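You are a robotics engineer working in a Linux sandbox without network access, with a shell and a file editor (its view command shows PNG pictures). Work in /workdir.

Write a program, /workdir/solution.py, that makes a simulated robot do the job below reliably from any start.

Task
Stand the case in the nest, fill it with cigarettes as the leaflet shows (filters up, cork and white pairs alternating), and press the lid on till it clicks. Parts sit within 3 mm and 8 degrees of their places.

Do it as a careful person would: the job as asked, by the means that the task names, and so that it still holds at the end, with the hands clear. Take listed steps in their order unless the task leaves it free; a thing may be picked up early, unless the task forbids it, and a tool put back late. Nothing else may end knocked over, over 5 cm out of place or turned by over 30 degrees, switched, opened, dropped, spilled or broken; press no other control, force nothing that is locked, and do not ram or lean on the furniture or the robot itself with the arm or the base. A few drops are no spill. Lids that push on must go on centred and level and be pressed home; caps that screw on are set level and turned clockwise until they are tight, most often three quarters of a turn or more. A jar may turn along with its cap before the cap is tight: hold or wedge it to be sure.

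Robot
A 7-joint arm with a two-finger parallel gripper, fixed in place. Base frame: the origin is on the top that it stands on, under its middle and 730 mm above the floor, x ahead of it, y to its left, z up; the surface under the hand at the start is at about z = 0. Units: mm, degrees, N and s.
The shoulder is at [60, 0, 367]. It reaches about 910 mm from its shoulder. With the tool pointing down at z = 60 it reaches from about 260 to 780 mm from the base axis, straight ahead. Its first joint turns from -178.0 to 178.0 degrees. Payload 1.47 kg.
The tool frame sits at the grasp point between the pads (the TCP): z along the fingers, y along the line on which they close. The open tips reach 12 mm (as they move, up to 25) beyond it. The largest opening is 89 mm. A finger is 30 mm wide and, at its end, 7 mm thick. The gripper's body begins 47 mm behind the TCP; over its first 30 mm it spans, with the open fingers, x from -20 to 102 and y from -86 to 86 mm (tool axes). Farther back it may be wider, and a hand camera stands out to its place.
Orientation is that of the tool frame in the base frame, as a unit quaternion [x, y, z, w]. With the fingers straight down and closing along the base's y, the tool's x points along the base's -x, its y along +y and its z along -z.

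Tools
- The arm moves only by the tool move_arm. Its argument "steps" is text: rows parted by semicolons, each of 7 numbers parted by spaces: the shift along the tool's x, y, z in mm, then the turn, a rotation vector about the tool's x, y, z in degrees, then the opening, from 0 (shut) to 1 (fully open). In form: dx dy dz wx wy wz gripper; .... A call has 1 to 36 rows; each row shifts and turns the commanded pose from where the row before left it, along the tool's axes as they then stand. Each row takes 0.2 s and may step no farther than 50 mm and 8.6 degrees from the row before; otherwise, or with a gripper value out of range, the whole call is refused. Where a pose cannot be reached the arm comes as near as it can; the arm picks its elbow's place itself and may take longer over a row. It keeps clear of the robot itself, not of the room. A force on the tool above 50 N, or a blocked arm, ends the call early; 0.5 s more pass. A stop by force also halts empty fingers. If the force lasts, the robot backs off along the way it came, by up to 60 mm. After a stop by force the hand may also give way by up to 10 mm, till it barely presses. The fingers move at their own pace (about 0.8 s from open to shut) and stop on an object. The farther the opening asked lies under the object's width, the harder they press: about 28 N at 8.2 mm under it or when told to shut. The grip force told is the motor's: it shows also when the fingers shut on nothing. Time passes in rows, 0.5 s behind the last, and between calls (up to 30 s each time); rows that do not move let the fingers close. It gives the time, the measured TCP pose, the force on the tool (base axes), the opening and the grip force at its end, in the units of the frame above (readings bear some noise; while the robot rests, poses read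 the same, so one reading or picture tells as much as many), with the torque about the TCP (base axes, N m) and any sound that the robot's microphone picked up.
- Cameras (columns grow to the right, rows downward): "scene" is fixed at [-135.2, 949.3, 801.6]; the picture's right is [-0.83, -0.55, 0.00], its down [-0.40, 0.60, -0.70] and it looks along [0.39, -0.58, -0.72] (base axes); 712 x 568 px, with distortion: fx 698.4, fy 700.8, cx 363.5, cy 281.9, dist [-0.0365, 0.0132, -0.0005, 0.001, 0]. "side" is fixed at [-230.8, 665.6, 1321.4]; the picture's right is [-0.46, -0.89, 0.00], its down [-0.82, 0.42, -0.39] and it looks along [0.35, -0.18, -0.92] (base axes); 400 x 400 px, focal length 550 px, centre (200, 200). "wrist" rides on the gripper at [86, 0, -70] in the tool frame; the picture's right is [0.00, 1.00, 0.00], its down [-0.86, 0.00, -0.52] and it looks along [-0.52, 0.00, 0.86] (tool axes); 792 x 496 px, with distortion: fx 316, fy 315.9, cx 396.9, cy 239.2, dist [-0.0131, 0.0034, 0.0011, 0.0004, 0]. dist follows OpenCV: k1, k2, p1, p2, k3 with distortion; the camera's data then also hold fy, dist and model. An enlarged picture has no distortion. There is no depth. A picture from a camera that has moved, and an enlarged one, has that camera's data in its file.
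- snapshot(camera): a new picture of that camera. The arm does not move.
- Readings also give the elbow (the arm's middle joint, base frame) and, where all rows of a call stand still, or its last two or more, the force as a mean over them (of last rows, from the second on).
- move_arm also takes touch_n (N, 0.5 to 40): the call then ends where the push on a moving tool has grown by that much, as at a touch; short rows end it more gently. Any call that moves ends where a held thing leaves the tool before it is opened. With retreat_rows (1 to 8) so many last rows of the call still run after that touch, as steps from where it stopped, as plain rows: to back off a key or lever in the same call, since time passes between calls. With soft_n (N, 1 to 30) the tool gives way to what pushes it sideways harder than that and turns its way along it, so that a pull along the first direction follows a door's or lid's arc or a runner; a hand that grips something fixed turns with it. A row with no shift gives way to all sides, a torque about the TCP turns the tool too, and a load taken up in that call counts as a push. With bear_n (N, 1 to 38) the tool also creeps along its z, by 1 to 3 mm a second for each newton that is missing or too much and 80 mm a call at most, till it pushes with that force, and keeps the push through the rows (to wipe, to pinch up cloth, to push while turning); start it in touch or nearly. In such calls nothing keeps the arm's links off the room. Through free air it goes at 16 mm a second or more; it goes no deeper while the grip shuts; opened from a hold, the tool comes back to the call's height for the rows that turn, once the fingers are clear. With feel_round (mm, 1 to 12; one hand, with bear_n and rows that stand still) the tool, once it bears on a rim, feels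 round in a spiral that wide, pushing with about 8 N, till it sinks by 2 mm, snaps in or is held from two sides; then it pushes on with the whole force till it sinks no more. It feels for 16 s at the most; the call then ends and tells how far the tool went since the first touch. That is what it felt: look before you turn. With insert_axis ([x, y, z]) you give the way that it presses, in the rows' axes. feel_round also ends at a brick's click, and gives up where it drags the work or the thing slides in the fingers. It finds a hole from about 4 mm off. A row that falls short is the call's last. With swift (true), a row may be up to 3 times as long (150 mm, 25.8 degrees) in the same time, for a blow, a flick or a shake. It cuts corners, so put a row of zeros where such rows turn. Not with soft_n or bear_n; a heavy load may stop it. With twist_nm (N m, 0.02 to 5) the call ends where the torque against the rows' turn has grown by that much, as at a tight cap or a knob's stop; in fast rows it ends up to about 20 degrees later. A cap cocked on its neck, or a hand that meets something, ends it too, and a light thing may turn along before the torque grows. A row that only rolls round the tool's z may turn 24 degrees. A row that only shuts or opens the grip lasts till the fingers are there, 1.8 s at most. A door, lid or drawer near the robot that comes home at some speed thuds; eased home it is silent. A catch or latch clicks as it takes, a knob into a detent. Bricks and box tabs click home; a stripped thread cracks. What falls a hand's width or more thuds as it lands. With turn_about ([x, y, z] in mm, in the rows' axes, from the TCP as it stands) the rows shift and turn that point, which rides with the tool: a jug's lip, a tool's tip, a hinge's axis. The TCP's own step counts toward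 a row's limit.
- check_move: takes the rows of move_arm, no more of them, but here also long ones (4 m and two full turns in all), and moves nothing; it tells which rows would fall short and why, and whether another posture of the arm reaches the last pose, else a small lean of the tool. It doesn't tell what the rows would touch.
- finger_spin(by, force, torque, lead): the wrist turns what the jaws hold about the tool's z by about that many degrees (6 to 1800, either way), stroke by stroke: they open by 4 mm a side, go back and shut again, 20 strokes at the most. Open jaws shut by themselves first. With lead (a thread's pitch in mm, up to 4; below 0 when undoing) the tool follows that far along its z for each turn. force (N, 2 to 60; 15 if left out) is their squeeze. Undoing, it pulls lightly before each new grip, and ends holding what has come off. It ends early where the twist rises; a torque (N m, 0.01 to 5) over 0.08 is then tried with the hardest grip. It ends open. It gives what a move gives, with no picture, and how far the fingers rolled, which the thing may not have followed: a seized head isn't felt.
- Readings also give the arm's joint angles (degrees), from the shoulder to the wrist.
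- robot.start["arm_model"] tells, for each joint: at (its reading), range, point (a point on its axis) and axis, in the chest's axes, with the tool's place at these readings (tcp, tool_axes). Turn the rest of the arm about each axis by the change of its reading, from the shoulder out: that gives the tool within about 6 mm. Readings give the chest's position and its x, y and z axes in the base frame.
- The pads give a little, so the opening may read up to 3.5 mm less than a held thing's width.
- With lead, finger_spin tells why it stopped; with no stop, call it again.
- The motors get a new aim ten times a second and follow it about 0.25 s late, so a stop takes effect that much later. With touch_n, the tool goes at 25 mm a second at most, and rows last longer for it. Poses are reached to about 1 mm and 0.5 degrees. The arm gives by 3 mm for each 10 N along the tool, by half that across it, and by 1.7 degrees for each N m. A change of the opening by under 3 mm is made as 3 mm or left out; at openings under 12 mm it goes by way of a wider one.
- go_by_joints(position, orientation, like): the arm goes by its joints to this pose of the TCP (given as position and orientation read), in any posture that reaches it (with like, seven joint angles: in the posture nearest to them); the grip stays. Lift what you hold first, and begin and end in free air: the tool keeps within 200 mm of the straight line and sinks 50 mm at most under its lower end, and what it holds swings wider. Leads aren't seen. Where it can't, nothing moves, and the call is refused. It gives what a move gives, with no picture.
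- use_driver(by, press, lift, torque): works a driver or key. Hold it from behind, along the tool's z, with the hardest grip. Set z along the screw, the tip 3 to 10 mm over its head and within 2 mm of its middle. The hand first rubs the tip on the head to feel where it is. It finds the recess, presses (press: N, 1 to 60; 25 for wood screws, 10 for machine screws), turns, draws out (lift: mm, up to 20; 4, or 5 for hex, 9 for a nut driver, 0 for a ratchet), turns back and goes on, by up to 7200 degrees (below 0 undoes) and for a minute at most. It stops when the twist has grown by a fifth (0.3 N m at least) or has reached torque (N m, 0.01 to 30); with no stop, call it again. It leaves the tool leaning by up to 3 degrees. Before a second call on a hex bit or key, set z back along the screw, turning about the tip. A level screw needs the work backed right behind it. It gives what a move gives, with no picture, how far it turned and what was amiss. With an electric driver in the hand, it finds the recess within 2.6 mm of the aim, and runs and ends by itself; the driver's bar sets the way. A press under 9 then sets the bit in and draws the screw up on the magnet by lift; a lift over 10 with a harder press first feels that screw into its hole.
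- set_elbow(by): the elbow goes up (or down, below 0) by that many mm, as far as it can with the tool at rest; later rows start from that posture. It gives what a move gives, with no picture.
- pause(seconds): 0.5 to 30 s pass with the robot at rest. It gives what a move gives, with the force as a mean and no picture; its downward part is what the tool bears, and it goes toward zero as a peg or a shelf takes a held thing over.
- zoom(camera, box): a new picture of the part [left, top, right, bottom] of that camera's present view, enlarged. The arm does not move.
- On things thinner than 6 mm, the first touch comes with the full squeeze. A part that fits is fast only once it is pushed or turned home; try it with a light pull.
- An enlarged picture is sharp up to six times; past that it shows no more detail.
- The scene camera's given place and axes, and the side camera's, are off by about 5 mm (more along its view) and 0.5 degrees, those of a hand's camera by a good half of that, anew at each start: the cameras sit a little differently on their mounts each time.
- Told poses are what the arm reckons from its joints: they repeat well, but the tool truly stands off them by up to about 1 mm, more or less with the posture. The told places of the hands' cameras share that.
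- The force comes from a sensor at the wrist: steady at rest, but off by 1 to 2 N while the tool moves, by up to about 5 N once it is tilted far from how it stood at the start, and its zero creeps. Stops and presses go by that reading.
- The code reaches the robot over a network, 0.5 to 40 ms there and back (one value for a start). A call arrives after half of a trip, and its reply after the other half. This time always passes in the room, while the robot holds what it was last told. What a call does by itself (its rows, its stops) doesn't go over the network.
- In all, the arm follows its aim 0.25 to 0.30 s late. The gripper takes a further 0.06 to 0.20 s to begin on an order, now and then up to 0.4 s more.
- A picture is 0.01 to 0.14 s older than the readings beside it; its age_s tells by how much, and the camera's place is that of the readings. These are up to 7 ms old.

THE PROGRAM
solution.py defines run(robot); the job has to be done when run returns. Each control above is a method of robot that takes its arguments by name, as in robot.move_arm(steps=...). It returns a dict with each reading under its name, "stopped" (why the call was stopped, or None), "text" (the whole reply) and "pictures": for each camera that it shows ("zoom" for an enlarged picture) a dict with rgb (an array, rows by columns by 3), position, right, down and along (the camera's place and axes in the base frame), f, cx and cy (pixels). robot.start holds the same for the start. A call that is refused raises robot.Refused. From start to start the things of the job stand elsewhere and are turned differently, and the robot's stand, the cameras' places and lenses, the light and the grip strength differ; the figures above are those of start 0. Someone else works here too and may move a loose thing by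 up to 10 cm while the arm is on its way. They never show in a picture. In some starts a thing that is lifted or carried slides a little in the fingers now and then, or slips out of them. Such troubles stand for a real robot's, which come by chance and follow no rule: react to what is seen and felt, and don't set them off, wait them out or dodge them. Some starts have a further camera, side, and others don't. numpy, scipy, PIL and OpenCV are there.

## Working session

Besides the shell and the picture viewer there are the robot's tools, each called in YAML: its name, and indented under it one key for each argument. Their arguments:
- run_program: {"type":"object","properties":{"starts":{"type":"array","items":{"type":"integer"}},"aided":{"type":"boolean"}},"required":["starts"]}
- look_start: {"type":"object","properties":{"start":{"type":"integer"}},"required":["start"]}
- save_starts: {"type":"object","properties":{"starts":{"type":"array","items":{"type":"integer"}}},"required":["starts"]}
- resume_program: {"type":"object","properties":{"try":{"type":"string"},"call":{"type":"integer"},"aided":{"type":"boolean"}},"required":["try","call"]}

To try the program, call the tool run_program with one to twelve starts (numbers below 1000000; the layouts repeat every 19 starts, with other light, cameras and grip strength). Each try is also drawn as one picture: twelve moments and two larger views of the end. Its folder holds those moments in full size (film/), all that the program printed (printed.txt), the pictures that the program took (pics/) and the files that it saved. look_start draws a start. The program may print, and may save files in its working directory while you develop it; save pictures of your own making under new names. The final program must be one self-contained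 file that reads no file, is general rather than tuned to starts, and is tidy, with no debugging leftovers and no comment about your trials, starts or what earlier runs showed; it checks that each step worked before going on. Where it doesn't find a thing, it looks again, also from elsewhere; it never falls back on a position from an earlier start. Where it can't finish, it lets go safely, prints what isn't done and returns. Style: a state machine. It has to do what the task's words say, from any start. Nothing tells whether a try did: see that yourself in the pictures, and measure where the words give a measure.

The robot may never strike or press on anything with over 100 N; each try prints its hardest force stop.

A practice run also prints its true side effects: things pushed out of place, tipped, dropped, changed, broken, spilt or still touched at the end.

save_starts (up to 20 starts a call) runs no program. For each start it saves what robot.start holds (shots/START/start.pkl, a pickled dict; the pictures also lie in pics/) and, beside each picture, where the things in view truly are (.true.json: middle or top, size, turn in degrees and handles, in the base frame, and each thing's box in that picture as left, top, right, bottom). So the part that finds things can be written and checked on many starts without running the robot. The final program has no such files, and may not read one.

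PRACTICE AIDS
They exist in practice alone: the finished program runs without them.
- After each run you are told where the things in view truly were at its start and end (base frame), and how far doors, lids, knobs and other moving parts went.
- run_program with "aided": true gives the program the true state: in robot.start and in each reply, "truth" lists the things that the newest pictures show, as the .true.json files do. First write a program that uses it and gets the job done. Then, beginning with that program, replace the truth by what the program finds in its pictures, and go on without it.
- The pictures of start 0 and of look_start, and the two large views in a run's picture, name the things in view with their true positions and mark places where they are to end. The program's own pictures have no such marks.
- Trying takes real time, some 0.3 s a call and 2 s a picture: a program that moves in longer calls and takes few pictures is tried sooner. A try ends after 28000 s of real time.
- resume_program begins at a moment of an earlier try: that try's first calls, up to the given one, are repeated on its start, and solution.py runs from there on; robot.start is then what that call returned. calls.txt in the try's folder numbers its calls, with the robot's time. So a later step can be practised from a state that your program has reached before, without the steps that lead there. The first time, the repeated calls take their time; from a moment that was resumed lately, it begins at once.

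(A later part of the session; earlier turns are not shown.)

run_program:
  starts: [77196,77710,78224,78738,79252,79766,80280,80794,81308,81822]
  aided: true

```text
start 77196: the program ran to its end; ended at 558 s after 354 calls; force stops 0; side effects: none; picture: runs/047_start77196/film.png
truly, at the start (base frame, mm): packing nest middle [336.0, 385.0, 18.0], turned 115.0 degrees; cigarette case middle [169.0, 716.0, 42.0], turned 161.0 degrees; cork-tipped cigarette middle [325.0, 120.0, 61.0], turned -90.0 degrees; cork-tipped cigarette middle [325.0, 175.0, 61.0], turned -90.0 degrees; cork-tipped cigarette middle [325.0, 230.0, 61.0], turned -90.0 degrees; cork-tipped cigarette middle [245.0, 120.0, 61.0], turned -90.0 degrees; cork-tipped cigarette middle [245.0, 175.0, 61.0], turned -90.0 degrees; cork-tipped cigarette middle [245.0, 230.0, 61.0], turned -90.0 degrees; white-tipped cigarette middle [244.0, 602.0, 61.0], turned -90.0 degrees; white-tipped cigarette middle [244.0, 652.0, 61.0], turned -90.0 degrees; white-tipped cigarette middle [245.0, 702.0, 61.0], turned -90.0 degrees; white-tipped cigarette middle [245.0, 752.0, 61.0], turned -90.0 degrees; case lid middle [385.0, 699.0, 25.0], turned -136.0 degrees; case leaflet middle [20.0, 521.0, 133.0], turned 90.0 degrees
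truly, at the end (base frame, mm): packing nest middle [336.0, 385.0, 18.0], turned 115.0 degrees; cigarette case middle [336.0, 385.0, 50.0], turned 115.0 degrees; cork-tipped cigarette middle [331.0, 382.0, 68.0], turned -64.0 degrees; cork-tipped cigarette middle [320.0, 406.0, 68.0], turned -81.0 degrees; cork-tipped cigarette middle [331.0, 410.0, 68.0], turned -80.0 degrees; cork-tipped cigarette middle [341.0, 360.0, 68.0], turned -64.0 degrees; cork-tipped cigarette middle [352.0, 365.0, 68.0], turned -80.0 degrees; cork-tipped cigarette middle [342.0, 387.0, 68.0], turned -80.0 degrees; white-tipped cigarette middle [336.0, 372.0, 68.0], turned -110.0 degrees; white-tipped cigarette middle [347.0, 377.0, 68.0], turned -110.0 degrees; white-tipped cigarette middle [325.0, 393.0, 68.0], turned -105.0 degrees; white-tipped cigarette middle [337.0, 400.0, 68.0], turned -109.0 degrees; case lid middle [336.0, 385.0, 98.0], turned -65.0 degrees; cork tip stand middle [285.0, 175.0, 23.0], turned 90.0 degrees; case leaflet middle [20.0, 521.0, 133.0], turned 90.0 degrees; white tip stand middle [285.0, 677.0, 23.0], turned 90.0 degrees
fetch: the thing slipped out of the fingers
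deliver: the thing slipped out of the fingers
Done: the case is filled and shut.
calls 355 cpu 79 mem 251

start 77710: the program ran to its end; ended at 786 s after 484 calls; force stops 0; side effects: none; picture: runs/047_start77710/film.png
truly, at the start (base frame, mm): packing nest middle [264.0, 480.0, 18.0], turned -153.0 degrees; cigarette case middle [237.0, 216.0, 47.0], turned -38.0 degrees; cork-tipped cigarette middle [225.0, 730.0, 61.0], turned 90.0 degrees; cork-tipped cigarette middle [225.0, 675.0, 61.0], turned 90.0 degrees; cork-tipped cigarette middle [225.0, 620.0, 61.0], turned 90.0 degrees; cork-tipped cigarette middle [305.0, 730.0, 61.0], turned 90.0 degrees; cork-tipped cigarette middle [305.0, 675.0, 61.0], turned 90.0 degrees; cork-tipped cigarette middle [305.0, 620.0, 61.0], turned 90.0 degrees; white-tipped cigarette middle [305.0, 275.0, 61.0], turned 90.0 degrees; white-tipped cigarette middle [305.0, 225.0, 61.0], turned 90.0 degrees; white-tipped cigarette middle [305.0, 175.0, 61.0], turned 90.0 degrees; white-tipped cigarette middle [305.0, 125.0, 61.0], turned 90.0 degrees; case lid middle [380.0, 94.0, 18.0], turned -85.0 degrees; white tip stand middle [265.0, 200.0, 23.0], turned -90.0 degrees; case leaflet middle [534.0, 347.0, 133.0], turned -88.0 degrees
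truly, at the end (base frame, mm): packing nest middle [245.0, 423.0, 18.0], turned -159.0 degrees; cigarette case middle [246.0, 423.0, 50.0], turned -159.0 degrees; cork-tipped cigarette middle [225.0, 409.0, 68.0], turned 81.0 degrees; cork-tipped cigarette middle [248.0, 418.0, 68.0], turned -175.0 degrees; cork-tipped cigarette middle [271.0, 426.0, 68.0], turned -41.0 degrees; cork-tipped cigarette middle [221.0, 420.0, 68.0], turned 81.0 degrees; cork-tipped cigarette middle [244.0, 429.0, 68.0], turned 81.0 degrees; cork-tipped cigarette middle [268.0, 438.0, 68.0], turned 81.0 degrees; white-tipped cigarette middle [256.0, 433.0, 68.0], turned 126.0 degrees; white-tipped cigarette middle [260.0, 422.0, 68.0], turned 113.0 degrees; case lid middle [246.0, 423.0, 98.0], turned -159.0 degrees; white tip stand middle [265.0, 200.0, 23.0], turned -90.0 degrees; case leaflet middle [534.0, 347.0, 133.0], turned -88.0 degrees; cork tip stand middle [265.0, 675.0, 23.0], turned -90.0 degrees
calibrate: the nest is not where it was seen
fetch: the thing slipped out of the fingers
fetch: the thing slipped out of the fingers
deliver: the thing slipped out of the fingers
fetch: the thing slipped out of the fingers
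Done: the case is filled and shut.
calls 485 cpu 129 mem 254

start 78224: the program ran to its end; ended at 674 s after 417 calls; force stops 0; side effects: none; picture: runs/047_start78224/film.png
truly, at the start (base frame, mm): packing nest middle [235.0, 339.0, 18.0], turned 83.0 degrees; cigarette case middle [269.0, 160.0, 47.0], turned -79.0 degrees; cork-tipped cigarette middle [218.0, 614.0, 61.0], turned 93.0 degrees; cork-tipped cigarette middle [220.0, 559.0, 61.0], turned 93.0 degrees; cork-tipped cigarette middle [223.0, 504.0, 61.0], turned 93.0 degrees; cork-tipped cigarette middle [298.0, 618.0, 61.0], turned 93.0 degrees; cork-tipped cigarette middle [300.0, 563.0, 61.0], turned 93.0 degrees; cork-tipped cigarette middle [303.0, 508.0, 61.0], turned 93.0 degrees; white-tipped cigarette middle [355.0, 131.0, 61.0], turned 75.0 degrees; white-tipped cigarette middle [342.0, 83.0, 61.0], turned 75.0 degrees; white-tipped cigarette middle [330.0, 35.0, 61.0], turned 75.0 degrees; white-tipped cigarette middle [317.0, -14.0, 61.0], turned 75.0 degrees; case lid middle [390.0, 0.0, 24.0], turned -49.0 degrees; case leaflet middle [563.0, 319.0, 133.0], turned -89.0 degrees; white tip stand middle [297.0, 69.0, 23.0], turned -105.0 degrees; cork tip stand middle [260.0, 561.0, 23.0], turned -87.0 degrees
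truly, at the end (base frame, mm): packing nest middle [235.0, 339.0, 18.0], turned 83.0 degrees; cigarette case middle [236.0, 339.0, 50.0], turned -97.0 degrees; cork-tipped cigarette middle [233.0, 364.0, 68.0], turned 83.0 degrees; cork-tipped cigarette middle [230.0, 339.0, 68.0], turned 84.0 degrees; cork-tipped cigarette middle [227.0, 315.0, 68.0], turned 113.0 degrees; cork-tipped cigarette middle [246.0, 363.0, 68.0], turned 67.0 degrees; cork-tipped cigarette middle [242.0, 338.0, 68.0], turned 69.0 degrees; cork-tipped cigarette middle [240.0, 313.0, 68.0], turned 82.0 degrees; white-tipped cigarette middle [243.0, 350.0, 68.0], turned -162.0 degrees; white-tipped cigarette middle [232.0, 352.0, 68.0], turned 113.0 degrees; white-tipped cigarette middle [241.0, 325.0, 68.0], turned 128.0 degrees; white-tipped cigarette middle [229.0, 326.0, 68.0], turned 128.0 degrees; case lid middle [236.0, 339.0, 98.0], turned 84.0 degrees; cork tip stand middle [260.0, 561.0, 23.0], turned -87.0 degrees; white tip stand middle [297.0, 69.0, 23.0], turned -105.0 degrees; case leaflet middle [563.0, 319.0, 133.0], turned -89.0 degrees
deliver: the thing slipped out of the fingers
deliver: the thing slipped out of the fingers
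fetch: the thing slipped out of the fingers
deliver: the thing slipped out of the fingers
Done: the case is filled and shut.
calls 418 cpu 126 mem 263

start 78738: the program ran to its end; ended at 755 s after 458 calls; force stops 0; side effects: none; picture: runs/047_start78738/film.png
truly, at the start (base frame, mm): packing nest middle [456.0, 121.0, 18.0], turned -79.0 degrees; cigarette case middle [279.0, -61.0, 47.0], turned -157.0 degrees; cork-tipped cigarette middle [675.0, 357.0, 61.0], turned 45.0 degrees; cork-tipped cigarette middle [636.0, 318.0, 61.0], turned 45.0 degrees; cork-tipped cigarette middle [597.0, 279.0, 61.0], turned 45.0 degrees; cork-tipped cigarette middle [732.0, 301.0, 61.0], turned 45.0 degrees; cork-tipped cigarette middle [693.0, 262.0, 61.0], turned 45.0 degrees; cork-tipped cigarette middle [654.0, 223.0, 61.0], turned 45.0 degrees; white-tipped cigarette middle [410.0, -21.0, 61.0], turned 45.0 degrees; white-tipped cigarette middle [375.0, -57.0, 61.0], turned 45.0 degrees; white-tipped cigarette middle [339.0, -92.0, 61.0], turned 45.0 degrees; white-tipped cigarette middle [304.0, -127.0, 61.0], turned 45.0 degrees; case lid middle [396.0, -136.0, 24.0], turned 19.0 degrees; white tip stand middle [329.0, -46.0, 23.0], turned -135.0 degrees; filter flannel middle [228.0, -302.0, 20.0], its own corners [[216.0, -297.0, 1.0], [112.0, -309.0, 10.0], [132.0, -331.0, 41.0], [358.0, -346.0, 1.0]], 26% lying open; case leaflet middle [705.0, -70.0, 133.0], turned -132.0 degrees
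truly, at the end (base frame, mm): packing nest middle [456.0, 121.0, 18.0], turned -79.0 degrees; cigarette case middle [455.0, 121.0, 50.0], turned 102.0 degrees; cork-tipped cigarette middle [444.0, 144.0, 68.0], turned 115.0 degrees; cork-tipped cigarette middle [448.0, 120.0, 68.0], turned 41.0 degrees; cork-tipped cigarette middle [454.0, 95.0, 68.0], turned 27.0 degrees; cork-tipped cigarette middle [456.0, 147.0, 68.0], turned 42.0 degrees; cork-tipped cigarette middle [461.0, 122.0, 68.0], turned 29.0 degrees; cork-tipped cigarette middle [467.0, 98.0, 68.0], turned 41.0 degrees; white-tipped cigarette middle [458.0, 135.0, 68.0], turned 59.0 degrees; white-tipped cigarette middle [446.0, 132.0, 68.0], turned 76.0 degrees; white-tipped cigarette middle [464.0, 110.0, 68.0], turned 73.0 degrees; white-tipped cigarette middle [452.0, 107.0, 68.0], turned 87.0 degrees; case lid middle [455.0, 121.0, 98.0], turned -78.0 degrees; white tip stand middle [329.0, -46.0, 23.0], turned -135.0 degrees; case leaflet middle [705.0, -70.0, 133.0], turned -132.0 degrees; cork tip stand middle [664.0, 290.0, 23.0], turned -135.0 degrees
deliver: the thing slipped out of the fingers
deliver: the thing slipped out of the fingers
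deliver: the thing slipped out of the fingers
fill: the cork cigarette is not to be found
deliver: the thing slipped out of the fingers
Done: the case is filled and shut.
calls 459 cpu 127 mem 261

start 79252: the program ran to its end; ended at 569 s after 365 calls; force stops 0; side effects: none; picture: runs/047_start79252/film.png
truly, at the start (base frame, mm): packing nest middle [225.0, 371.0, 18.0], turned 95.0 degrees; cigarette case middle [308.0, 724.0, 47.0], turned 3.0 degrees; cork-tipped cigarette middle [325.0, 120.0, 61.0], turned -90.0 degrees; cork-tipped cigarette middle [325.0, 175.0, 61.0], turned -90.0 degrees; cork-tipped cigarette middle [325.0, 230.0, 61.0], turned -90.0 degrees; cork-tipped cigarette middle [245.0, 120.0, 61.0], turned -90.0 degrees; cork-tipped cigarette middle [245.0, 175.0, 61.0], turned -90.0 degrees; cork-tipped cigarette middle [245.0, 230.0, 61.0], turned -90.0 degrees; white-tipped cigarette middle [249.0, 576.0, 61.0], turned -88.0 degrees; white-tipped cigarette middle [247.0, 626.0, 61.0], turned -88.0 degrees; white-tipped cigarette middle [245.0, 676.0, 61.0], turned -88.0 degrees; white-tipped cigarette middle [243.0, 726.0, 61.0], turned -88.0 degrees; case lid middle [382.0, 612.0, 25.0], turned 79.0 degrees; cork tip stand middle [285.0, 175.0, 23.0], turned 90.0 degrees; muslin middle [287.0, -40.0, 22.0], its own corners [[280.0, -76.0, 1.0], [187.0, -72.0, 20.0], [351.0, -40.0, 42.0], [421.0, -56.0, 5.0]], 20% lying open
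truly, at the end (base frame, mm): packing nest middle [225.0, 371.0, 18.0], turned 95.0 degrees; cigarette case middle [225.0, 372.0, 50.0], turned -85.0 degrees; cork-tipped cigarette middle [229.0, 397.0, 68.0], turned -54.0 degrees; cork-tipped cigarette middle [221.0, 346.0, 68.0], turned -55.0 degrees; cork-tipped cigarette middle [233.0, 347.0, 68.0], turned -68.0 degrees; cork-tipped cigarette middle [230.0, 372.0, 68.0], turned -69.0 degrees; cork-tipped cigarette middle [217.0, 396.0, 68.0], turned -70.0 degrees; cork-tipped cigarette middle [219.0, 371.0, 68.0], turned -70.0 degrees; white-tipped cigarette middle [218.0, 384.0, 68.0], turned -100.0 degrees; white-tipped cigarette middle [230.0, 384.0, 68.0], turned -100.0 degrees; white-tipped cigarette middle [220.0, 359.0, 68.0], turned -99.0 degrees; white-tipped cigarette middle [232.0, 360.0, 68.0], turned -100.0 degrees; case lid middle [225.0, 372.0, 99.0], turned -85.0 degrees; case leaflet middle [4.0, 440.0, 133.0], turned 95.0 degrees; cork tip stand middle [285.0, 175.0, 23.0], turned 90.0 degrees; white tip stand middle [286.0, 653.0, 23.0], turned 92.0 degrees
deliver: the thing slipped out of the fingers
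deliver: the thing slipped out of the fingers
fetch: the thing slipped out of the fingers
deliver: the thing slipped out of the fingers
Done: the case is filled and shut.
calls 366 cpu 81 mem 258

start 79766: the program ran to its end; ended at 466 s after 310 calls; force stops 0; side effects: none; picture: runs/047_start79766/film.png
truly, at the start (base frame, mm): packing nest middle [216.0, 424.0, 18.0], turned 45.0 degrees; cigarette case middle [190.0, 193.0, 47.0], turned -55.0 degrees; cork-tipped cigarette middle [225.0, 730.0, 61.0], turned 90.0 degrees; cork-tipped cigarette middle [225.0, 675.0, 61.0], turned 90.0 degrees; cork-tipped cigarette middle [225.0, 620.0, 61.0], turned 90.0 degrees; cork-tipped cigarette middle [305.0, 730.0, 61.0], turned 90.0 degrees; cork-tipped cigarette middle [305.0, 675.0, 61.0], turned 90.0 degrees; cork-tipped cigarette middle [305.0, 620.0, 61.0], turned 90.0 degrees; white-tipped cigarette middle [305.0, 275.0, 61.0], turned 90.0 degrees; white-tipped cigarette middle [305.0, 225.0, 61.0], turned 90.0 degrees; white-tipped cigarette middle [305.0, 175.0, 61.0], turned 90.0 degrees; white-tipped cigarette middle [305.0, 125.0, 61.0], turned 90.0 degrees; case lid middle [342.0, 76.0, 24.0], turned -163.0 degrees; white tip stand middle [265.0, 200.0, 23.0], turned -90.0 degrees; filter flannel middle [375.0, -53.0, 20.0], its own corners [[363.0, -58.0, 1.0], [298.0, -140.0, 10.0], [328.0, -141.0, 41.0], [498.0, 9.0, 1.0]], 26% lying open; case leaflet middle [545.0, 387.0, 133.0], turned -87.0 degrees
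truly, at the end (base frame, mm): packing nest middle [216.0, 424.0, 18.0], turned 45.0 degrees; cigarette case middle [217.0, 424.0, 50.0], turned 44.0 degrees; cork-tipped cigarette middle [239.0, 436.0, 68.0], turned 90.0 degrees; cork-tipped cigarette middle [221.0, 420.0, 68.0], turned 89.0 degrees; cork-tipped cigarette middle [203.0, 401.0, 68.0], turned 89.0 degrees; cork-tipped cigarette middle [230.0, 445.0, 68.0], turned 89.0 degrees; cork-tipped cigarette middle [213.0, 428.0, 68.0], turned 90.0 degrees; cork-tipped cigarette middle [195.0, 410.0, 68.0], turned 90.0 degrees; white-tipped cigarette middle [222.0, 437.0, 68.0], turned 119.0 degrees; white-tipped cigarette middle [229.0, 428.0, 68.0], turned 119.0 degrees; white-tipped cigarette middle [203.0, 419.0, 68.0], turned 134.0 degrees; white-tipped cigarette middle [213.0, 411.0, 68.0], turned 134.0 degrees; case lid middle [217.0, 424.0, 98.0], turned 44.0 degrees; white tip stand middle [265.0, 200.0, 23.0], turned -90.0 degrees; case leaflet middle [545.0, 387.0, 133.0], turned -87.0 degrees; cork tip stand middle [265.0, 675.0, 23.0], turned -90.0 degrees
Done: the case is filled and shut.
calls 311 cpu 66 mem 245

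start 80280: the program ran to its end; ended at 522 s after 345 calls; force stops 0; side effects: none; picture: runs/047_start80280/film.png
truly, at the start (base frame, mm): packing nest middle [504.0, 165.0, 18.0], turned -13.0 degrees; cigarette case middle [365.0, -145.0, 18.0], turned 17.0 degrees; cork-tipped cigarette middle [672.0, 413.0, 61.0], turned 42.0 degrees; cork-tipped cigarette middle [631.0, 377.0, 61.0], turned 42.0 degrees; cork-tipped cigarette middle [590.0, 340.0, 61.0], turned 42.0 degrees; cork-tipped cigarette middle [725.0, 353.0, 61.0], turned 42.0 degrees; cork-tipped cigarette middle [684.0, 317.0, 61.0], turned 42.0 degrees; cork-tipped cigarette middle [643.0, 281.0, 61.0], turned 42.0 degrees; white-tipped cigarette middle [424.0, 41.0, 61.0], turned 38.0 degrees; white-tipped cigarette middle [384.0, 11.0, 61.0], turned 38.0 degrees; white-tipped cigarette middle [345.0, -20.0, 61.0], turned 38.0 degrees; white-tipped cigarette middle [305.0, -50.0, 61.0], turned 38.0 degrees; case lid middle [344.0, 54.0, 29.0], turned -107.0 degrees
truly, at the end (base frame, mm): packing nest middle [504.0, 165.0, 18.0], turned -13.0 degrees; cigarette case middle [504.0, 164.0, 50.0], turned -13.0 degrees; cork-tipped cigarette middle [527.0, 153.0, 68.0], turned 32.0 degrees; cork-tipped cigarette middle [503.0, 157.0, 68.0], turned 33.0 degrees; cork-tipped cigarette middle [479.0, 163.0, 68.0], turned 32.0 degrees; cork-tipped cigarette middle [531.0, 164.0, 68.0], turned 32.0 degrees; cork-tipped cigarette middle [506.0, 170.0, 68.0], turned 36.0 degrees; cork-tipped cigarette middle [481.0, 176.0, 68.0], turned 32.0 degrees; white-tipped cigarette middle [518.0, 167.0, 68.0], turned 52.0 degrees; white-tipped cigarette middle [515.0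, 155.0, 68.0], turned 48.0 degrees; white-tipped cigarette middle [494.0, 173.0, 68.0], turned 19.0 degrees; white-tipped cigarette middle [491.0, 160.0, 68.0], turned 63.0 degrees; case lid middle [504.0, 164.0, 98.0], turned -12.0 degrees; case leaflet middle [701.0, -5.0, 133.0], turned -136.0 degrees; white tip stand middle [340.0, 27.0, 23.0], turned -142.0 degrees; cork tip stand middle [658.0, 347.0, 23.0], turned -139.0 degrees
fetch: the thing slipped out of the fingers
fetch: the white cigarette does not come free
Done: the case is filled and shut.
calls 346 cpu 80 mem 249

start 80794: the program ran to its end; ended at 1261 s after 718 calls; force stops 0; side effects: none; picture: runs/047_start80794/film.png
truly, at the start (base frame, mm): packing nest middle [555.0, 98.0, 18.0], turned -125.0 degrees; cigarette case middle [506.0, -9.0, 23.0], turned 121.0 degrees; cork-tipped cigarette middle [683.0, 354.0, 61.0], turned 40.0 degrees; cork-tipped cigarette middle [641.0, 318.0, 61.0], turned 40.0 degrees; cork-tipped cigarette middle [599.0, 283.0, 61.0], turned 40.0 degrees; cork-tipped cigarette middle [734.0, 293.0, 61.0], turned 40.0 degrees; cork-tipped cigarette middle [692.0, 257.0, 61.0], turned 40.0 degrees; cork-tipped cigarette middle [650.0, 222.0, 61.0], turned 40.0 degrees; white-tipped cigarette middle [420.0, -43.0, 61.0], turned 37.0 degrees; white-tipped cigarette middle [380.0, -73.0, 61.0], turned 37.0 degrees; white-tipped cigarette middle [340.0, -103.0, 61.0], turned 37.0 degrees; white-tipped cigarette middle [300.0, -133.0, 61.0], turned 37.0 degrees; case lid middle [369.0, -162.0, 24.0], turned 76.0 degrees; filter flannel middle [228.0, -302.0, 20.0], its own corners [[216.0, -297.0, 1.0], [112.0, -309.0, 10.0], [132.0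, -331.0, 41.0], [358.0, -346.0, 1.0]], 26% lying open; white tip stand middle [336.0, -56.0, 23.0], turned -143.0 degrees; case leaflet middle [709.0, -51.0, 133.0], turned -133.0 degrees
truly, at the end (base frame, mm): packing nest middle [555.0, 98.0, 18.0], turned -125.0 degrees; cigarette case middle [555.0, 99.0, 50.0], turned 55.0 degrees; cork-tipped cigarette middle [565.0, 123.0, 68.0], turned 25.0 degrees; cork-tipped cigarette middle [550.0, 102.0, 68.0], turned 24.0 degrees; cork-tipped cigarette middle [535.0, 83.0, 68.0], turned 24.0 degrees; cork-tipped cigarette middle [575.0, 116.0, 68.0], turned 25.0 degrees; cork-tipped cigarette middle [559.0, 95.0, 68.0], turned 104.0 degrees; cork-tipped cigarette middle [546.0, 74.0, 68.0], turned 25.0 degrees; white-tipped cigarette middle [567.0, 106.0, 68.0], turned 55.0 degrees; white-tipped cigarette middle [557.0, 113.0, 68.0], turned -4.0 degrees; white-tipped cigarette middle [552.0, 85.0, 68.0], turned 71.0 degrees; white-tipped cigarette middle [542.0, 92.0, 68.0], turned 55.0 degrees; case lid middle [555.0, 99.0, 98.0], turned 54.0 degrees; case leaflet middle [709.0, -51.0, 133.0], turned -133.0 degrees; cork tip stand middle [666.0, 288.0, 23.0], turned -140.0 degrees; white tip stand middle [336.0, -56.0, 23.0], turned -143.0 degrees
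deliver: the thing slipped out of the fingers
fetch: the thing slipped out of the fingers
deliver: the thing slipped out of the fingers
fill: the white cigarette is not to be found
fill: the white cigarette is not to be found
fill: the white cigarette is not to be found
fill: the white cigarette is not to be found
fill: the white cigarette is not to be found
fill: the white cigarette is not to be found
Done: the case is filled and shut.
calls 719 cpu 256 mem 257

start 81308: the program ran to its end; ended at 723 s after 451 calls; force stops 0; side effects: none; picture: runs/047_start81308/film.png
truly, at the start (base frame, mm): packing nest middle [269.0, 354.0, 18.0], turned -39.0 degrees; cigarette case middle [217.0, 72.0, 47.0], turned -155.0 degrees; cork-tipped cigarette middle [231.0, 621.0, 61.0], turned 86.0 degrees; cork-tipped cigarette middle [228.0, 566.0, 61.0], turned 86.0 degrees; cork-tipped cigarette middle [224.0, 511.0, 61.0], turned 86.0 degrees; cork-tipped cigarette middle [311.0, 615.0, 61.0], turned 86.0 degrees; cork-tipped cigarette middle [307.0, 560.0, 61.0], turned 86.0 degrees; cork-tipped cigarette middle [304.0, 505.0, 61.0], turned 86.0 degrees; white-tipped cigarette middle [328.0, 166.0, 61.0], turned 82.0 degrees; white-tipped cigarette middle [320.0, 117.0, 61.0], turned 82.0 degrees; white-tipped cigarette middle [313.0, 67.0, 61.0], turned 82.0 degrees; white-tipped cigarette middle [306.0, 18.0, 61.0], turned 82.0 degrees; case lid middle [376.0, 36.0, 24.0], turned -47.0 degrees; cork tip stand middle [267.0, 563.0, 23.0], turned -94.0 degrees; muslin middle [263.0, 790.0, 22.0], its own corners [[270.0, 826.0, 1.0], [364.0, 822.0, 20.0], [199.0, 790.0, 42.0], [129.0, 806.0, 5.0]], 20% lying open
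truly, at the end (base frame, mm): packing nest middle [269.0, 354.0, 18.0], turned -39.0 degrees; cigarette case middle [269.0, 353.0, 50.0], turned -39.0 degrees; cork-tipped cigarette middle [285.0, 332.0, 68.0], turned 66.0 degrees; cork-tipped cigarette middle [266.0, 348.0, 68.0], turned -179.0 degrees; cork-tipped cigarette middle [246.0, 364.0, 68.0], turned 81.0 degrees; cork-tipped cigarette middle [292.0, 342.0, 68.0], turned 37.0 degrees; cork-tipped cigarette middle [273.0, 358.0, 68.0], turned 74.0 degrees; cork-tipped cigarette middle [254.0, 374.0, 68.0], turned 81.0 degrees; white-tipped cigarette middle [282.0, 350.0, 68.0], turned 92.0 degrees; white-tipped cigarette middle [275.0, 340.0, 68.0], turned 111.0 degrees; white-tipped cigarette middle [263.0, 366.0, 68.0], turned 126.0 degrees; white-tipped cigarette middle [255.0, 356.0, 68.0], turned 140.0 degrees; case lid middle [269.0, 353.0, 98.0], turned -40.0 degrees; cork tip stand middle [267.0, 563.0, 23.0], turned -94.0 degrees; case leaflet middle [549.0, 255.0, 133.0], turned -92.0 degrees; white tip stand middle [277.0, 98.0, 23.0], turned -98.0 degrees
deliver: the thing slipped out of the fingers
deliver: the thing slipped out of the fingers
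fetch: the thing slipped out of the fingers
deliver: the thing slipped out of the fingers
fetch: the fingers missed the cork cigarette
fetch: the thing slipped out of the fingers
Done: the case is filled and shut.
calls 452 cpu 115 mem 250

start 81822: the program ran to its end; ended at 659 s after 405 calls; force stops 0; side effects: none; picture: runs/047_start81822/film.png
truly, at the start (base frame, mm): packing nest middle [483.0, 139.0, 18.0], turned -62.0 degrees; cigarette case middle [485.0, -108.0, 18.0], turned 72.0 degrees; cork-tipped cigarette middle [673.0, 349.0, 61.0], turned 44.0 degrees; cork-tipped cigarette middle [633.0, 310.0, 61.0], turned 44.0 degrees; cork-tipped cigarette middle [593.0, 272.0, 61.0], turned 44.0 degrees; cork-tipped cigarette middle [728.0, 291.0, 61.0], turned 44.0 degrees; cork-tipped cigarette middle [689.0, 253.0, 61.0], turned 44.0 degrees; cork-tipped cigarette middle [649.0, 215.0, 61.0], turned 44.0 degrees; white-tipped cigarette middle [406.0, -37.0, 61.0], turned 48.0 degrees; white-tipped cigarette middle [372.0, -74.0, 61.0], turned 48.0 degrees; white-tipped cigarette middle [339.0, -111.0, 61.0], turned 48.0 degrees; white-tipped cigarette middle [305.0, -148.0, 61.0], turned 48.0 degrees; case lid middle [392.0, 30.0, 27.0], turned -102.0 degrees; cork tip stand middle [661.0, 282.0, 23.0], turned -136.0 degrees; case leaflet middle [734.0, -43.0, 133.0], turned -135.0 degrees; white tip stand middle [326.0, -66.0, 23.0], turned -132.0 degrees
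truly, at the end (base frame, mm): packing nest middle [483.0, 139.0, 18.0], turned -62.0 degrees; cigarette case middle [483.0, 139.0, 50.0], turned 118.0 degrees; cork-tipped cigarette middle [465.0, 158.0, 68.0], turned 42.0 degrees; cork-tipped cigarette middle [477.0, 137.0, 68.0], turned 28.0 degrees; cork-tipped cigarette middle [488.0, 115.0, 68.0], turned 28.0 degrees; cork-tipped cigarette middle [477.0, 165.0, 68.0], turned 43.0 degrees; cork-tipped cigarette middle [487.0, 143.0, 68.0], turned 28.0 degrees; cork-tipped cigarette middle [500.0, 120.0, 68.0], turned 43.0 degrees; white-tipped cigarette middle [472.0, 148.0, 68.0], turned 72.0 degrees; white-tipped cigarette middle [494.0, 131.0, 68.0], turned 87.0 degrees; white-tipped cigarette middle [483.0, 126.0, 68.0], turned 88.0 degrees; case lid middle [483.0, 139.0, 98.0], turned 118.0 degrees; case leaflet middle [734.0, -43.0, 133.0], turned -135.0 degrees; cork tip stand middle [661.0, 281.0, 23.0], turned -136.0 degrees; white tip stand middle [325.0, -66.0, 23.0], turned -132.0 degrees
fetch: the case is not where it was seen
fetch: the thing slipped out of the fingers
fetch: the thing slipped out of the fingers
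Done: the case is filled and shut.
calls 406 cpu 96 mem 251
```

```bash
cd /workdir/dev && ls && cat build.sh && cat z_dev.py | head -80 && wc -l p[0-9]*.py
```

```text
bench49.pkl
build.sh
chk.py
devlib.py
e1.py
e10.py
e2.py
e3.py
e4.py
e5.py
e6.py
e7.py
e8.py
e9.py
ed.py
ld.py
lib.py
lib_old.py
log.txt
mont.py
mv.py
old
p1_geometry.py
p2_arm.py
p3_shapes.py
p4_vision.py
p5_bench.py
p6_planner.py
p7_eyes.py
p8_job.py
par.sh
rect.py
resnap.py
rp.py
slides.py
sn.py
st.py
t_anchor.py
t_anchor2.py
t_bump.py
t_cal.py
t_cal2.py
t_cal3.py
t_close.py
t_col.py
t_det.py
t_det2.py
t_det3.py
t_det4.py
t_dims.py
t_e4e.py
t_end.py
t_fe.py
t_fe2.py
t_fe3.py
t_flip.py
t_fs.py
t_fs2.py
t_fs3.py
t_fs4.py
t_fs5.py
t_gf.py
t_h4.py
t_held.py
t_held2.py
t_held3.py
t_id.py
t_lg.py
t_lid.py
t_lid2.py
t_lid3.py
t_lid4.py
t_lid5.py
t_lid6.py
t_lying.py
t_marg.py
t_mask.py
t_plan.py
t_rim.py
t_sc.py
t_sq.py
t_st.py
t_st2.py
t_st3.py
t_stick.py
t_sug.py
t_sug2.py
t_sug3.py
t_survey.py
t_tc.py
t_util.py
t_w.py
t_x1.py
t_x2.py
t_x3.py
t_x4.py
t_x5.py
t_x6.py
t_x7.py
v.py
v16
v17
v2.py
v3.py
why.py
why2.py
why3.py
why4.py
why5.py
why6.py
why7.py
x_feel.py
x_grip.py
x_pm.py
xlib.py
z_dev.py
cd /workdir/dev; cat $(ls p[0-9]_*.py) > lib.py; cat lib.py z_dev.py > devlib.py
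[ "$1" = dev ] && cp devlib.py ../solution.py
[ "$1" = final ] && cp lib.py ../solution.py
python -c "import devlib"


# ================= DEV ONLY
import pickle, time, builtins, traceback
np.set_printoptions(linewidth=200,precision=1,suppress=True)
LOG=[]; REC=[]; CTX={}
def log(*a):
    LOG.append(f"[{len(REC)-1}] "+' '.join(str(x) for x in a))
    if not CTX.get('replay'): open('log.txt','a').write(LOG[-1]+'\n')
def keep(n,k,r):
    REC.append(n)
    if 'truth' in r: CTX['truth']=r['truth']
    if not CTX.get('replay'):
        with open('rec.pkl','ab') as f: pickle.dump((n,k,{**r,'pictures':{a:{**p,'rgb':cv2.imencode('.png',p['rgb'])[1]} for a,p in (r.get('pictures') or {}).items()}}),f)
DROPS={}   # name -> (chance per carry, most)
def sabotage(k):
    job=CTX.get('job'); held=job and job.arm.holding and job.bench.held
    if not held or set(k)!={'steps'}: return False
    name=held.shape.name.split()[-1]; p,most=DROPS.get(name,(0,0)); rows=k['steps'].split('; ')
    rnd=CTX.setdefault('rnd',np.random.default_rng(int(job.robot.start['pictures']['scene']['rgb'].sum())))
    if len(rows)<4 or CTX.get(name,0)>=most or rnd.random()>p/2: return False
    CTX[name]=CTX.get(name,0)+1; g=float(rows[0].split()[-1]); r=int(rnd.integers(2,len(rows)+1))
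    k['steps']='; '.join(rows[:min(r,28)]+[f'0 0 0 0 0 0 {min(1,g+0.2):.3f}']*5+[f'0 0 0 0 0 0 {g:.3f}']*3)
    return True
class Rec:
    def __init__(s,robot): s.r=robot; s.start=robot.start; s.Refused=robot.Refused; keep('start',{},robot.start)
    def __getattr__(s,n):
        def f(**k):
            drop=n=='move_arm' and sabotage(k)
            try:
                r=getattr(s.r,n)(**k)
                if drop: r={**r,'stopped':'DELIBERATE DROP'}
            except s.Refused as e: keep(n,k,{'refused':str(e)}); log('REFUSED',n,e); raise
            keep(n,k,r)
            if r.get('stopped') or r.get('heard'): log('  REPLY',n,(r['stopped'] or '').replace('the force on the tool changed by as much as was asked','touch').split('; the commanded')[0][:160],r.get('position'),'|',r.get('heard'), r.get('contact_force'),r.get('width'))
            return r
        return f
def truth_err(shape,frame):
    T=CTX.get('truth')
    if T is None: return ''
    T=T['things'] if isinstance(T,dict) else T
    key={'case':'cigarette case','lid':'case lid','nest':'packing nest'}.get(shape.name,shape.name.replace(' stand',' tip stand').replace(' cig','-tipped cig'))
    c=[t for t in T if t['name']==key and 'centre' in t]
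    if not c: return ''
    t=min(c,key=lambda t:np.linalg.norm(shape.centre(frame)-t['centre']))
    return f"err {shape.centre(frame)-t['centre']} tilt {t['tilt']}"
def spy(cls,name,after):
    old=getattr(cls,name)
    def f(self,*a,**k):
        t0=time.process_time(); r=old(self,*a,**k); after(self,r,time.process_time()-t0,*a,**k); return r
    f.__name__=name; setattr(cls,name,f)
def desc(tag,shape,prior,fit,views,others):
    f,q=fit
    log(tag,shape.name,shape.centre(f),f'tilt {tilt(f):.1f} moved',shape.centre(f)-shape.centre(prior),f'{gap(shape.nearest_twin(f,prior),prior)[1]:.1f}deg q{q:.2f} m{match(shape,f,views,others):.2f}',truth_err(shape,f))
def pack(x):
    if isinstance(x,View): return ('view',x.index,x.name,x.camera.offset.copy(),x.camera.table,pack(x.blinds))
    if isinstance(x,Box): return ('box',x.low,x.high,x.frame)
    if isinstance(x,Shape): return ('shape',x.name)
    if isinstance(x,list): return [pack(y) for y in x]
    return x
def snap(tag,*a):
    if CTX.get('replay') and not CTX.get('snapto'): return
    with open(CTX.get('snapto','snaps.pkl'),'ab') as f: pickle.dump((len(REC)-1,tag.strip(),[pack(x) for x in a]),f)
_view=Eyes.view
def view(s,name,picture):
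    v=_view(s,name,picture); v.index,v.name=len(REC)-1,name; return v
Eyes.view=view
_sug=Bench.suggestions
def suggestions(s,thing,views,area):
    r=_sug(s,thing,views,area); snap('suggest',thing.shape,views,area,[b for o in s.rivals(thing) for b in o.solids()],s.screens(),r); return r
Bench.suggestions=suggestions
_refine=refine
def refine(shape,frame,views,doubt,hunt,others,about=None,wobble=0):
    r=_refine(shape,frame,views,doubt,hunt,others,about,wobble)
    tag={IN_THE_FINGERS:f'  held({len(views)})',IN_A_CELL:'incell',IN_THE_RACK:'racked',IN_PLACE:'  target',ON_THE_TABLE:'  target',JUST_SEEN:'confirm',FREE:'  heldfree'}.get(doubt)
    if tag: desc(tag,shape,frame,r,views,others); snap(tag,shape,frame,views,doubt,hunt,others,about,r)
    return r
_ident=identify
def identify(shape,guess,views,others,admits,seats=()):
    r=_ident(shape,guess,views,others,admits,seats); desc('identify',shape,guess,r,views,others); snap('identify',shape,guess,views,others,r); return r
   183 p1_geometry.py
   208 p2_arm.py
   271 p3_shapes.py
   596 p4_vision.py
   247 p5_bench.py
   298 p6_planner.py
   250 p7_eyes.py
   363 p8_job.py
  2416 total
```

```bash
cd /workdir && ls runs | tail -15; grep -n "not to be found" runs/047_start80794/printed.txt | head
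```

```text
044_start76168
044_start76682
045_start75654
046_start75654
046_start76168
047_start77196
047_start77710
047_start78224
047_start78738
047_start79252
047_start79766
047_start80280
047_start80794
047_start81308
047_start81822
4:fill: the white cigarette is not to be found
5:fill: the white cigarette is not to be found
6:fill: the white cigarette is not to be found
7:fill: the white cigarette is not to be found
8:fill: the white cigarette is not to be found
9:fill: the white cigarette is not to be found
```

```bash
cd /workdir && cat runs/047_start80794/printed.txt | cut -c1-200; grep -n "DELIB\|not to be found" runs/047_start80794/log.txt | cut -c1-220
```

```text
deliver: the thing slipped out of the fingers
fetch: the thing slipped out of the fingers
deliver: the thing slipped out of the fingers
fill: the white cigarette is not to be found
fill: the white cigarette is not to be found
fill: the white cigarette is not to be found
fill: the white cigarette is not to be found
fill: the white cigarette is not to be found
fill: the white cigarette is not to be found
Done: the case is filled and shut.
calls 719 cpu 256 mem 257
15:[52]   REPLY move_arm DELIBERATE DROP [517.1, -3.3, 240.3] | thud [0.0, 0.6, 0.1] 67.6
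67:[151]   REPLY move_arm DELIBERATE DROP [687.2, 254.1, 167.9] | None [0.0, -0.3, 0.1] 5.6
143:[280]   REPLY move_arm DELIBERATE DROP [405.5, -59.2, 289.3] | thud [-0.3, -0.4, 0.1] 5.6
164:[333] PRINT fill: the white cigarette is not to be found
188:[392] PRINT fill: the white cigarette is not to be found
213:[449] PRINT fill: the white cigarette is not to be found
234:[502] PRINT fill: the white cigarette is not to be found
259:[564] PRINT fill: the white cigarette is not to be found
283:[624] PRINT fill: the white cigarette is not to be found
```

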